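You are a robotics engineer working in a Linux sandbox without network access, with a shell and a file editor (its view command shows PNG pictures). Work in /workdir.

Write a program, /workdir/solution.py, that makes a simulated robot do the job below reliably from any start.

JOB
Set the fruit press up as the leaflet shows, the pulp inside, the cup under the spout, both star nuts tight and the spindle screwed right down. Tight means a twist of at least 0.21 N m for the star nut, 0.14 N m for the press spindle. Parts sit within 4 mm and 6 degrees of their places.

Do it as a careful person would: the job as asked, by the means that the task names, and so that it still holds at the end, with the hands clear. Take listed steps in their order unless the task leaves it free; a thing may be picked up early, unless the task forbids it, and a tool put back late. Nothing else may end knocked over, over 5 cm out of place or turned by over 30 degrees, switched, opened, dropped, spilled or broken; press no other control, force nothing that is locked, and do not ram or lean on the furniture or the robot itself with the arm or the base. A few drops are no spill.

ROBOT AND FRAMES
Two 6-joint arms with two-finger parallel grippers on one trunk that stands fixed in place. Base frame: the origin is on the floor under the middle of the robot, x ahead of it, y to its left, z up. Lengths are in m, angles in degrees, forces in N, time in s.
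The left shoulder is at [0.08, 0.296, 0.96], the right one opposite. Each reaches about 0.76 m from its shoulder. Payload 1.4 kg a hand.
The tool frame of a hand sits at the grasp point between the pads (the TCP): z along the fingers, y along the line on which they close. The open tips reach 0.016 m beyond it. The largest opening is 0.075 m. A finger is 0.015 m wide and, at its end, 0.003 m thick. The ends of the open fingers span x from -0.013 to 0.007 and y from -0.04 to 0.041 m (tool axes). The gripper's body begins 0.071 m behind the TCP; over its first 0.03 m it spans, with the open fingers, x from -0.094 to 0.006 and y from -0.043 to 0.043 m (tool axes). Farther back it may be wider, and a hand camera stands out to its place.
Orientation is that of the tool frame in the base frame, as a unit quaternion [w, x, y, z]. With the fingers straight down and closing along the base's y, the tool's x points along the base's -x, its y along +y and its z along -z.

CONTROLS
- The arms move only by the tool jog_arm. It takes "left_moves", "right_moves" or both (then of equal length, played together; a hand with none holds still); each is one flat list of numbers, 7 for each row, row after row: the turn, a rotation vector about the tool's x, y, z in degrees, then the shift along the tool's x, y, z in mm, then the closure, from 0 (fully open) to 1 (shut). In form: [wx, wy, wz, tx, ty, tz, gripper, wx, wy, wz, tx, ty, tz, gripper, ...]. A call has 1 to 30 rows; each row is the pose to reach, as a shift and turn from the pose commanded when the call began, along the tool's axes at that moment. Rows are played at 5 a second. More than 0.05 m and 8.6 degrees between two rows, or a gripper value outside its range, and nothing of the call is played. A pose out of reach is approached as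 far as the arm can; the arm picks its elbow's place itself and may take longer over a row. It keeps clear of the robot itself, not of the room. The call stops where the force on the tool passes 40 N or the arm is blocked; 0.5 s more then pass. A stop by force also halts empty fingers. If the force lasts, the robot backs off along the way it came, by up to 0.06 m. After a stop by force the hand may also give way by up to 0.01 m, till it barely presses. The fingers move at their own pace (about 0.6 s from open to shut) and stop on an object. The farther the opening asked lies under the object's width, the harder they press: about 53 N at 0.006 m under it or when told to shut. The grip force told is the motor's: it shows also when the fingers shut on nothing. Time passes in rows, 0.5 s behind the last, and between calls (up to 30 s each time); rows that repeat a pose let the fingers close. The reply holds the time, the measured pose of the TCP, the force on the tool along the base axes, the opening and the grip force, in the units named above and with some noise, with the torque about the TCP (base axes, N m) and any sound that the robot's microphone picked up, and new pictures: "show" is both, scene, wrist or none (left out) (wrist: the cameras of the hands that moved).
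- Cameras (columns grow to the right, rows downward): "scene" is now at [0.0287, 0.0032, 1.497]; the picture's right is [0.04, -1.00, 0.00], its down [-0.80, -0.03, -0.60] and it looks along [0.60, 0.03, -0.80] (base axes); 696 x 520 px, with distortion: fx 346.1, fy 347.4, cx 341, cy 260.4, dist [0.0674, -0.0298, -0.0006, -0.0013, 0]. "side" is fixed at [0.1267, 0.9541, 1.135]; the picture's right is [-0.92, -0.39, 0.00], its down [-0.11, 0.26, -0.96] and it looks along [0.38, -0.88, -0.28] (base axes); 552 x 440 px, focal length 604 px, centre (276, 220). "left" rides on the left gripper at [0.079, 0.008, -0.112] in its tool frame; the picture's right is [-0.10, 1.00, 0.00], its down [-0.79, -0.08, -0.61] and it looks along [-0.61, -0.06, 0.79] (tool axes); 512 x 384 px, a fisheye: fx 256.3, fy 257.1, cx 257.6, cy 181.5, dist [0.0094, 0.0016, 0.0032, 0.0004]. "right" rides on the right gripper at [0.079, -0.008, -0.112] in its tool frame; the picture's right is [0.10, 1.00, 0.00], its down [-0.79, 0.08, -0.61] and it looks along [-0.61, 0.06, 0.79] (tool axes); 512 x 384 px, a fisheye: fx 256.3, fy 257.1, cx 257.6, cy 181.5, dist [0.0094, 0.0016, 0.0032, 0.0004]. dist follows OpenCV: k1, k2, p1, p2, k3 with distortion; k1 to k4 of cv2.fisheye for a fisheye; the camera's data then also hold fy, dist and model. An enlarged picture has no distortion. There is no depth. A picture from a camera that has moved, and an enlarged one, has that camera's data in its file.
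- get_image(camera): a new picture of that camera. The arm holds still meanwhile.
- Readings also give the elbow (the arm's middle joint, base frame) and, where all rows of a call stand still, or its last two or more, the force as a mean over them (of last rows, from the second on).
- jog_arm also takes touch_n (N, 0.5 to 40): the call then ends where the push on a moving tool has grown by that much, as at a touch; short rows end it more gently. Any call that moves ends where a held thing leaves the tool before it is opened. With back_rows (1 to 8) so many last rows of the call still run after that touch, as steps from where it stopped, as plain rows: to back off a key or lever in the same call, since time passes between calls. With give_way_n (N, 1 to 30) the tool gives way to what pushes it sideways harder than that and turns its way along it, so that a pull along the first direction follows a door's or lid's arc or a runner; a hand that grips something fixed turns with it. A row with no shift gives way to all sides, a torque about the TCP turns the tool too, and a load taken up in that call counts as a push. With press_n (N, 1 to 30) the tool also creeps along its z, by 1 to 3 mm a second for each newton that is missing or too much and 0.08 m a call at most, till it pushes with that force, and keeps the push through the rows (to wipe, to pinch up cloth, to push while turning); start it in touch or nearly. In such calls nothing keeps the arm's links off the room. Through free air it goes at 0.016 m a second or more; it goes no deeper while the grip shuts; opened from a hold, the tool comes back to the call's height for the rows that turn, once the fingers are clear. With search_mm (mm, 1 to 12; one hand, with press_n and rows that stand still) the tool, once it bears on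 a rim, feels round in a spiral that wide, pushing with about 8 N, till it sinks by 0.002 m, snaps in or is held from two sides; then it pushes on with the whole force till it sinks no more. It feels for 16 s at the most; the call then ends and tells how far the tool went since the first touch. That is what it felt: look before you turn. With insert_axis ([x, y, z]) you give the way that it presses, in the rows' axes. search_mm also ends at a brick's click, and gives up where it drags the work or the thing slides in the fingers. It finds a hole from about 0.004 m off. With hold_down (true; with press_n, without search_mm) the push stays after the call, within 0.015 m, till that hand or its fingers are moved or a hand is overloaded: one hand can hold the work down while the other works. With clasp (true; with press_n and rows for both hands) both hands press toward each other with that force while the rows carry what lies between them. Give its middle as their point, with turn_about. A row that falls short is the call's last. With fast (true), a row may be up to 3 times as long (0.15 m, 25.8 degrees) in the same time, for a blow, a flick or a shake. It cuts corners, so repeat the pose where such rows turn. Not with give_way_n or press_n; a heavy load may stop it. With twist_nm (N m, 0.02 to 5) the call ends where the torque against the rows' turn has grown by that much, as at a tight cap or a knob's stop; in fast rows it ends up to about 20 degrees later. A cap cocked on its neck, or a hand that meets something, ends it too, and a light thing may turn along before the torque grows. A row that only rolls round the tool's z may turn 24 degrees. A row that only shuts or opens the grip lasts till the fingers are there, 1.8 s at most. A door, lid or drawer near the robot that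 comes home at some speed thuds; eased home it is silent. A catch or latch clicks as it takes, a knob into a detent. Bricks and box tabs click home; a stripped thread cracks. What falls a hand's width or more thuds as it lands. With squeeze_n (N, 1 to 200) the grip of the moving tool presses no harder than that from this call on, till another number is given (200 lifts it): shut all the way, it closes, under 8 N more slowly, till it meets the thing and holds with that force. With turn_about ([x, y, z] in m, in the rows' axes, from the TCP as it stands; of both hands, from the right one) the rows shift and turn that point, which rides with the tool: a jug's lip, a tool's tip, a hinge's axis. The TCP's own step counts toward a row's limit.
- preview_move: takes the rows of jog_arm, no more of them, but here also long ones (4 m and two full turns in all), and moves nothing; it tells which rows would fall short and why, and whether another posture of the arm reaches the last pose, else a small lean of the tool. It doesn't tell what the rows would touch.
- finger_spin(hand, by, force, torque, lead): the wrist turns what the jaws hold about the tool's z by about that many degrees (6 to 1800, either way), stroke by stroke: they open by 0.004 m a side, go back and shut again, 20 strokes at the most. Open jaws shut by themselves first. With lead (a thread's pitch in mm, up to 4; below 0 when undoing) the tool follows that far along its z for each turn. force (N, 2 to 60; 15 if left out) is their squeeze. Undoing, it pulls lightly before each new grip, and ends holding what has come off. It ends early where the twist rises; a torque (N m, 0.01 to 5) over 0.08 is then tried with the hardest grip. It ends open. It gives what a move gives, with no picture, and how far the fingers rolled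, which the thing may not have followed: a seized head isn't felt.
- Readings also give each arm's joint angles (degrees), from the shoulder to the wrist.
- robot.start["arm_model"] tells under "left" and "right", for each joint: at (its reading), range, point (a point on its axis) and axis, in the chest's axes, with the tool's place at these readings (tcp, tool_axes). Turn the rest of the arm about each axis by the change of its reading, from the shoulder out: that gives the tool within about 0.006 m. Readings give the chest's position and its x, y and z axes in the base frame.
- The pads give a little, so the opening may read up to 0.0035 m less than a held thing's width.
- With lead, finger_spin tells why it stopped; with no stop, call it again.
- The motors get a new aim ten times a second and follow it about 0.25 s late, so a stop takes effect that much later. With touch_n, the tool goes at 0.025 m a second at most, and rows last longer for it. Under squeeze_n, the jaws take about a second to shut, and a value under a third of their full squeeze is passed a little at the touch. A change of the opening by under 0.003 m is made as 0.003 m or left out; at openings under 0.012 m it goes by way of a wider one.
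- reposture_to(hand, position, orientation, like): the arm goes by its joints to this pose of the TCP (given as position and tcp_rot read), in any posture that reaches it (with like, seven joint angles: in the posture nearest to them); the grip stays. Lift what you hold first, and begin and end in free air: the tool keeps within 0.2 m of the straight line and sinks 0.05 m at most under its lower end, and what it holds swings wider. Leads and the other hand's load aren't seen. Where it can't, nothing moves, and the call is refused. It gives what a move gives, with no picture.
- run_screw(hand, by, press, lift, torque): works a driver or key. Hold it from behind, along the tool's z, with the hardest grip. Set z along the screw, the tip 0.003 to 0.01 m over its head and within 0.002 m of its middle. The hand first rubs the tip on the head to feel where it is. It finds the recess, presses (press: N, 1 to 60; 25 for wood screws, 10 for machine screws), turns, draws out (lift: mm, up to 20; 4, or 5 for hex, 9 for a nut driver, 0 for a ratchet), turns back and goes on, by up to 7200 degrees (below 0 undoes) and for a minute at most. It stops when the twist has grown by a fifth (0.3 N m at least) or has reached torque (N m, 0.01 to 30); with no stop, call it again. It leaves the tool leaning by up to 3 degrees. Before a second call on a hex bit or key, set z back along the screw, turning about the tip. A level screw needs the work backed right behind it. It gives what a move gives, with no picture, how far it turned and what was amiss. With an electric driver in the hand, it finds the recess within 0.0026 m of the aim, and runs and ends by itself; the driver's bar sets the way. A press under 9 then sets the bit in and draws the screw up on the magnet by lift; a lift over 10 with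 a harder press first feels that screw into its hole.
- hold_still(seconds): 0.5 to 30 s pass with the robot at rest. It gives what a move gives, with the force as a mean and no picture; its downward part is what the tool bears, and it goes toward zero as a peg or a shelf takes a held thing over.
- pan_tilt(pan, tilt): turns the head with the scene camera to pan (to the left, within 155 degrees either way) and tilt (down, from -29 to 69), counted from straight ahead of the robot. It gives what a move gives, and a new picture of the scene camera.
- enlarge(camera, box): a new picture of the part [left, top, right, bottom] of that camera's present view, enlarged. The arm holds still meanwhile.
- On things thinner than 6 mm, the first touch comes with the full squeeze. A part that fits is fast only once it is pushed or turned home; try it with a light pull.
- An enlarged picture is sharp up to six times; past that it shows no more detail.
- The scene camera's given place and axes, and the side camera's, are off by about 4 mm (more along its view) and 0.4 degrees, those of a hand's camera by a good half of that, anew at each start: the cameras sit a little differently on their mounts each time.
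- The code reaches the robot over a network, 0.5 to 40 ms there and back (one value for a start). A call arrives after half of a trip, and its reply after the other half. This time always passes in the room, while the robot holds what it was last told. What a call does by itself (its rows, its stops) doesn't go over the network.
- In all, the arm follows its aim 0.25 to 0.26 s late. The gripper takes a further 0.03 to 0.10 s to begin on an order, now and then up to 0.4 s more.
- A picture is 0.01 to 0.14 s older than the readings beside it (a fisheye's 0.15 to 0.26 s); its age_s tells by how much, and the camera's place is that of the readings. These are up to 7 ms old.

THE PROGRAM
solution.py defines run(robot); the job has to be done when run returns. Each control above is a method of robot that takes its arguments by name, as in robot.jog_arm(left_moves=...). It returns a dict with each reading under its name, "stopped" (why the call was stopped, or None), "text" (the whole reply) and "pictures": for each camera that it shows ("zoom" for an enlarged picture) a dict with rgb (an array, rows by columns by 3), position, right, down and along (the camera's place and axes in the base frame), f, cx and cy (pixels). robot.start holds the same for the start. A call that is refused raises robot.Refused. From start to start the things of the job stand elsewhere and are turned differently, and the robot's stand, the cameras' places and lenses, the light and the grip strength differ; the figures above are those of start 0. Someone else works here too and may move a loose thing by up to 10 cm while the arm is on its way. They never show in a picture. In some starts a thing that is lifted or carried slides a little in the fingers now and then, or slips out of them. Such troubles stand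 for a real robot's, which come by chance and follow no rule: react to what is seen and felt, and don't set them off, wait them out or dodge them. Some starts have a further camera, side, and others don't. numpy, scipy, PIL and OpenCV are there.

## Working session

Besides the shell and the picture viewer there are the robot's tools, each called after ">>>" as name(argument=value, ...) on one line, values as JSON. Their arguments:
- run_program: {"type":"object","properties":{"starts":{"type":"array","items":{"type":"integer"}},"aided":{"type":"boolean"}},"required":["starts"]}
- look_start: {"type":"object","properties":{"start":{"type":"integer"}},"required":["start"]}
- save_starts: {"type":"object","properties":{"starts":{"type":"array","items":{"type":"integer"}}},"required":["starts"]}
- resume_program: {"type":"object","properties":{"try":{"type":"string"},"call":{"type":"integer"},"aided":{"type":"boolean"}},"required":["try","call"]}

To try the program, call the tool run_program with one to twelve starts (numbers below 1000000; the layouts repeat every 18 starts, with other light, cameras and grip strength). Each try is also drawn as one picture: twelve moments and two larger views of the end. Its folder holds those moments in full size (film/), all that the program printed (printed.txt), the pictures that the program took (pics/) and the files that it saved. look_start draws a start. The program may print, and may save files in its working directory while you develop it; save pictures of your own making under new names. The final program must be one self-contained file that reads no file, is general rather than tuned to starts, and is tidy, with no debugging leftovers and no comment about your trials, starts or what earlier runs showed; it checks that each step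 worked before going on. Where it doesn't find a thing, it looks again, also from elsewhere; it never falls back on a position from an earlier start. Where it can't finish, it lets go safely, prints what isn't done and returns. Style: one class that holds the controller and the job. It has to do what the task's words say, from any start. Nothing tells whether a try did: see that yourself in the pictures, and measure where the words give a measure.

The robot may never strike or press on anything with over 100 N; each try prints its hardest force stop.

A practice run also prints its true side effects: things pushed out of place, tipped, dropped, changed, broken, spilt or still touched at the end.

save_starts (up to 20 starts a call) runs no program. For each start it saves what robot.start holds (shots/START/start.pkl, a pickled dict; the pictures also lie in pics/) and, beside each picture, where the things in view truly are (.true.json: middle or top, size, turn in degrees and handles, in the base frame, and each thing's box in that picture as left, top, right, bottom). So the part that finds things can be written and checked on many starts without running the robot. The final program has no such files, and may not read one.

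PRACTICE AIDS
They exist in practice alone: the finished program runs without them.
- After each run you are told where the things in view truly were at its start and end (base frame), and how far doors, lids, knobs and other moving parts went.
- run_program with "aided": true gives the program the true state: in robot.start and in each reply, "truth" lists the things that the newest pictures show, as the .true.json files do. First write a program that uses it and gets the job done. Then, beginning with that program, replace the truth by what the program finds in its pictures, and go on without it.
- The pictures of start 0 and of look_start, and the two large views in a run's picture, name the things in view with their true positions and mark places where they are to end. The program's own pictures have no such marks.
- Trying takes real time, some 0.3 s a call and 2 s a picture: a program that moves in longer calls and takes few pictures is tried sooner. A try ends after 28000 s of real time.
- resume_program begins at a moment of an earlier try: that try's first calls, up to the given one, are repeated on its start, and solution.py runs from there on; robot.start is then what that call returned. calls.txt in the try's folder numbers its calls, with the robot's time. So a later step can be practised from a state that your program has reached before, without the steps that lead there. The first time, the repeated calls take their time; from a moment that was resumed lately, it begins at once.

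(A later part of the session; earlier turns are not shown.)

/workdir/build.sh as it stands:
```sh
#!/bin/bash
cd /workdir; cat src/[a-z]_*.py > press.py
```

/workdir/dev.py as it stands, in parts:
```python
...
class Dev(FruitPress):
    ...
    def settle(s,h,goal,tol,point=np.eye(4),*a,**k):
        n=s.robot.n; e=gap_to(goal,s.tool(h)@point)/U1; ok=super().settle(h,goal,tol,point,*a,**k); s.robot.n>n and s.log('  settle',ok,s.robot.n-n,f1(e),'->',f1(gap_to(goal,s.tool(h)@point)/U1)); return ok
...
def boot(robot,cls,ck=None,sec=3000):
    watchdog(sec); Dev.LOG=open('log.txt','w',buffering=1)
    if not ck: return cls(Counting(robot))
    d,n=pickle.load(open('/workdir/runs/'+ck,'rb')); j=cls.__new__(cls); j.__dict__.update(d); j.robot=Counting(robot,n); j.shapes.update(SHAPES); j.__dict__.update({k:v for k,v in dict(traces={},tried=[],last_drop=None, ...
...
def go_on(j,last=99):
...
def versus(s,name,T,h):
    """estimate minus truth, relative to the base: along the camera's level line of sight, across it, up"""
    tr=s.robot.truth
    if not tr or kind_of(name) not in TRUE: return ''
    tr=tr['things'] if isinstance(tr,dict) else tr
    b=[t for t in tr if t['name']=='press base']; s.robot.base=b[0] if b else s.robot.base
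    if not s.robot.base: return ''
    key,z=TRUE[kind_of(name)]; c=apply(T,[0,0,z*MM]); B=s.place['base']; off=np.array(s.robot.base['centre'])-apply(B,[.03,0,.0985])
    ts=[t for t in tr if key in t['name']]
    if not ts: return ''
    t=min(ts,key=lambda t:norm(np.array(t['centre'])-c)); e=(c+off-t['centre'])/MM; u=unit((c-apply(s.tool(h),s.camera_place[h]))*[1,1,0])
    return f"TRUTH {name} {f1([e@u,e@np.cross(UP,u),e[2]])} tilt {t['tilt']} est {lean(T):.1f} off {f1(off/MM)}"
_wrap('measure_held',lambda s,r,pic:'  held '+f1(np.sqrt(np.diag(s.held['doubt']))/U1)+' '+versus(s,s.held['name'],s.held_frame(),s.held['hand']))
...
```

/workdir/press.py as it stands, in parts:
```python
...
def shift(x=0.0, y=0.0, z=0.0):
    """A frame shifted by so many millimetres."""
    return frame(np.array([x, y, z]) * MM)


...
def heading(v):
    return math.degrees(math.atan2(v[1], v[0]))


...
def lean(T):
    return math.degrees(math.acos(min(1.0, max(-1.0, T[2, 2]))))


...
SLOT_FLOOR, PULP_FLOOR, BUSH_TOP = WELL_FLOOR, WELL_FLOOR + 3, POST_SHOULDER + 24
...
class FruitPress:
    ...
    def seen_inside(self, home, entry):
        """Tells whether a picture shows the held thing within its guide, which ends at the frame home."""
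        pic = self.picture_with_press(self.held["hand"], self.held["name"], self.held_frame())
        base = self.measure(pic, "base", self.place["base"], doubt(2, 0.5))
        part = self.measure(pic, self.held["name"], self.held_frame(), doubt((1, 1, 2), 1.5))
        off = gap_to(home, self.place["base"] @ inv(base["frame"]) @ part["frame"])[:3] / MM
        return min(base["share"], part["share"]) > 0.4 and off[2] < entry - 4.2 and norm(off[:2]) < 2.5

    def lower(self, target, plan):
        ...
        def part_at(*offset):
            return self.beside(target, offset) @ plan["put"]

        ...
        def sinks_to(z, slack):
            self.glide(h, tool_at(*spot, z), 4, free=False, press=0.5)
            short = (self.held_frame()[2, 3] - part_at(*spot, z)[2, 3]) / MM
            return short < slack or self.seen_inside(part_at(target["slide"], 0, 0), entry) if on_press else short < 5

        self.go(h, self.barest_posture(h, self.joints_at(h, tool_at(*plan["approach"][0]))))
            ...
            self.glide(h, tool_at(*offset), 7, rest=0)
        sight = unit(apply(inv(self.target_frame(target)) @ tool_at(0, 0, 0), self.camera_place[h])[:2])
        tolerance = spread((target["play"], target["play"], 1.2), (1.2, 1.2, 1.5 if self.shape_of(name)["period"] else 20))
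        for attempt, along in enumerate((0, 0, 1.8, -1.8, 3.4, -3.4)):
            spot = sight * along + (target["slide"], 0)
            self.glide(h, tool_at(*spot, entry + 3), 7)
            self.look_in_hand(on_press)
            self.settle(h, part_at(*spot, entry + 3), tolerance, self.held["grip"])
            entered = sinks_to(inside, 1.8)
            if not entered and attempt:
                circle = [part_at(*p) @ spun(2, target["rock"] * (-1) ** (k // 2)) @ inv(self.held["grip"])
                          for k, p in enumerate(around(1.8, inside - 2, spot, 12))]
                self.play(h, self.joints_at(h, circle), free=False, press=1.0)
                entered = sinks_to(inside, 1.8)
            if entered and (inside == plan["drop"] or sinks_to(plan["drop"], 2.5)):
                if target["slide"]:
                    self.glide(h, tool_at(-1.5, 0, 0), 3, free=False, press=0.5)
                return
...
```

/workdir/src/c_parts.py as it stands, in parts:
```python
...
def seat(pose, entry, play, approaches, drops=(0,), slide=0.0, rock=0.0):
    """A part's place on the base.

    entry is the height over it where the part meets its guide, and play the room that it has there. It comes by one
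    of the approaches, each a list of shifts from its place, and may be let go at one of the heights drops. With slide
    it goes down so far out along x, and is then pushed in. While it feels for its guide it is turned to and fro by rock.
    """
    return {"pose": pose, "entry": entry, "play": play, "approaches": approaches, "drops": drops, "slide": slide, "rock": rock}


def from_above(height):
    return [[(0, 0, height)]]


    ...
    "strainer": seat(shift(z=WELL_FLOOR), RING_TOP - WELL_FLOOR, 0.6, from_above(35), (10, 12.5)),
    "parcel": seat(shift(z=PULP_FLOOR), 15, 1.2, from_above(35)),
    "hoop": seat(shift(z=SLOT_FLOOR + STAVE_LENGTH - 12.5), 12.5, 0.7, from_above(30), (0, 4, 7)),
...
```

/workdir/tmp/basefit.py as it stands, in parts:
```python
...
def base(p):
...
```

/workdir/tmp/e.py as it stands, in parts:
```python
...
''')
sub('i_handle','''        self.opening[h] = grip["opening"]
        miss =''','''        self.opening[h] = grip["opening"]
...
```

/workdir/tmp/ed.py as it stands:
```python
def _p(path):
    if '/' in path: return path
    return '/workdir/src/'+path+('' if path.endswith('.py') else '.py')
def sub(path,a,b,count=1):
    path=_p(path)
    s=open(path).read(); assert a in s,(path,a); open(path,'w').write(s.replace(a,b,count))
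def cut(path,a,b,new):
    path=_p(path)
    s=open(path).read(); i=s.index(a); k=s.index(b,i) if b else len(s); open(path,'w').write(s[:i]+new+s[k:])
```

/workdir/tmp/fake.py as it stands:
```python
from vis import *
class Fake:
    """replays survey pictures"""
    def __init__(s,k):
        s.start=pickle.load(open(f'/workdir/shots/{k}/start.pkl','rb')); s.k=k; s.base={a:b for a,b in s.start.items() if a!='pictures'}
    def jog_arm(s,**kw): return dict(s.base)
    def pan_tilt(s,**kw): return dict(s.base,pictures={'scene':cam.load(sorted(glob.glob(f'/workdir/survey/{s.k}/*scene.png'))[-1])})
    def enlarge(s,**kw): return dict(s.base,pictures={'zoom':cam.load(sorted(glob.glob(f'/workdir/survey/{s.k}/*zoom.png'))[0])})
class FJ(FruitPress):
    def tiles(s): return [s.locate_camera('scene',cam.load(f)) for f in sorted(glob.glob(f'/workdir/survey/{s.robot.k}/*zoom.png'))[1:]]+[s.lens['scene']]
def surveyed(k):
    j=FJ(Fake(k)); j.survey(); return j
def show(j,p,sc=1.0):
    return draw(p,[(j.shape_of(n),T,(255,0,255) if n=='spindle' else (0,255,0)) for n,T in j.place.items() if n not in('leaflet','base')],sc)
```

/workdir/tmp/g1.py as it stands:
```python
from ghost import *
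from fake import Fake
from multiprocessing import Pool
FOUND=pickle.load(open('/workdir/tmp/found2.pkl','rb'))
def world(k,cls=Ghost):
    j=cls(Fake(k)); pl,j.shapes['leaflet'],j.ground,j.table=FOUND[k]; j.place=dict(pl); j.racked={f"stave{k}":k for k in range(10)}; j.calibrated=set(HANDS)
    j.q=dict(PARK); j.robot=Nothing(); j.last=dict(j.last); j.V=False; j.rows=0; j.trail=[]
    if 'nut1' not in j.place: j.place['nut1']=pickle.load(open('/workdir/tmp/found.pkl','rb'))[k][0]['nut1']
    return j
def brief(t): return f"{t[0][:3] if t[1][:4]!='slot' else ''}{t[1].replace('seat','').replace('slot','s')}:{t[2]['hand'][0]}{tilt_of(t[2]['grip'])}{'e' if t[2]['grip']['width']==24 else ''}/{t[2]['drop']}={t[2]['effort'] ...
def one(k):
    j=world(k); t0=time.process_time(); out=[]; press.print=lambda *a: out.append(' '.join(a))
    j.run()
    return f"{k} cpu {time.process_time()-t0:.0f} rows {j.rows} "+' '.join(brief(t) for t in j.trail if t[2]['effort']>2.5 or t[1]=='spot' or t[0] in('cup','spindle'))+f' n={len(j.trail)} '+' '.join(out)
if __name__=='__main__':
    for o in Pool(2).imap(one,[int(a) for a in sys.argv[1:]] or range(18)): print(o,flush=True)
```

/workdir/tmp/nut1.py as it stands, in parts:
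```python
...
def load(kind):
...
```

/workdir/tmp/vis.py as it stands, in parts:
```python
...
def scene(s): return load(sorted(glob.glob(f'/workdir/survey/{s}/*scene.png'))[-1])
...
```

View /workdir/tmp/m.png

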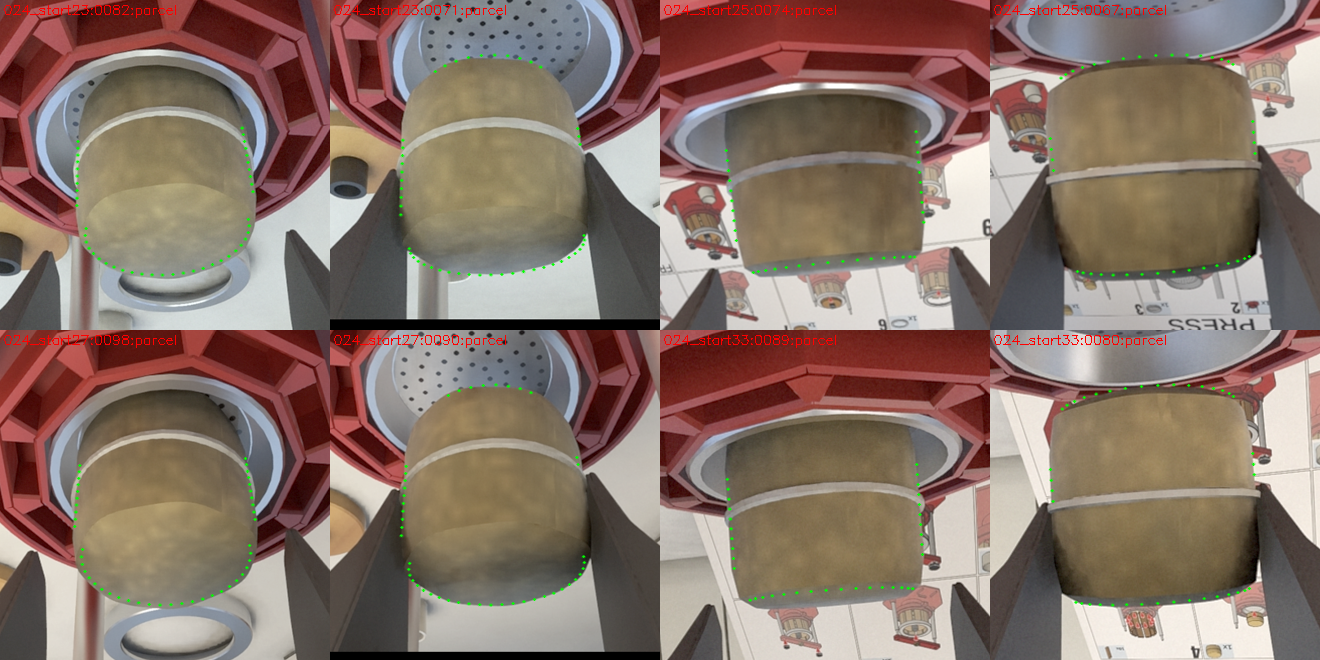

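```bash
cd /workdir && python - <<'E'
import sys; sys.path.insert(0,'tmp')
from ed import *
sub('i_handle','''            return short < slack or self.seen_inside(part_at(target["slide"], 0, 0), entry) if on_press else short < 5
''','''            return short < slack or self.seen_inside(part_at(target["slide"], 0, 0), entry)
''')
sub('i_handle','''            entered = sinks_to(inside, 1.8)
            if not entered and attempt:''','''            if not entry:
                self.settle(h, part_at(*spot, -0.5), tolerance, self.held["grip"], 3)
                return
            entered = sinks_to(inside, 1.8)
            if not entered and attempt:''')
sub('c_parts','"parcel": seat(shift(z=PULP_FLOOR), 15, 1.2, from_above(35)),','"parcel": seat(shift(z=PULP_FLOOR), 0, 1.0, [[(0, 0, 35), (0, 0, 16)]]),')
sub('c_parts','where the part meets its guide, and play','where the part meets its guide (0 if it has none), and play')
sub('/workdir/dev.py','''tilt {t['tilt']} est {lean(T):.1f} off''','''tilt {t['tilt']} est {lean(T):.1f} yaw {(heading(T[:3,0])-heading(B[:3,0])-t.get('turn',0)+s.robot.base.get('turn',0)+45)%90-45:.1f} off''')
E
./build.sh; python -c "
import json,glob
print([ {k:v for k,v in t.items() if k!='box'} for t in (lambda d:d['things'] if isinstance(d,dict) else d)(json.load(open(sorted(glob.glob('/workdir/shots/0/pics/*scene.true.json'))[0])))][:3])"
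cat > solution.py <<'E'
import sys; sys.path.insert(0,'/workdir')
from dev import *
def run(robot): go_on(boot(robot,Dev,None,9000))
E
cd tmp; timeout 300 python g1.py 0 2 2>&1 | tail -5 | cut -c1-200
```

```text
[{'name': 'press base', 'centre': [0.566, 0.052, 0.838], 'size': [0.208, 0.208, 0.197], 'yaw': 90.0, 'tilt': 0, 'foot_top_z': [0.74, 0.937]}, {'name': 'oak stave', 'centre': [0.458, 0.413, 0.791], 'size': [0.024, 0.009, 0.09], 'yaw': -107.0, 'tilt': 0, 'foot_top_z': [0.746, 0.836]}, {'name': 'oak stave', 'centre': [0.447, 0.378, 0.791], 'size': [0.024, 0.009, 0.09], 'yaw': -107.0, 'tilt': 0, 'foot_top_z': [0.746, 0.836]}]
0 cpu 58 rows 5963 s9:l54e/11=3.1 bea:l54e/0=2.8 spi:l84/0=1.7 n=18 Stopped: 'Nothing' object has no attribute 'pan_tilt'. Not done: the cup.
2 cpu 66 rows 5801 s4:r60e/11=3.4 s5:r60e/11=3.5 s6:l30/11=2.8 spi:l96/0=1.7 cup:r24/0=0.6 n=19 The press is set up.
```

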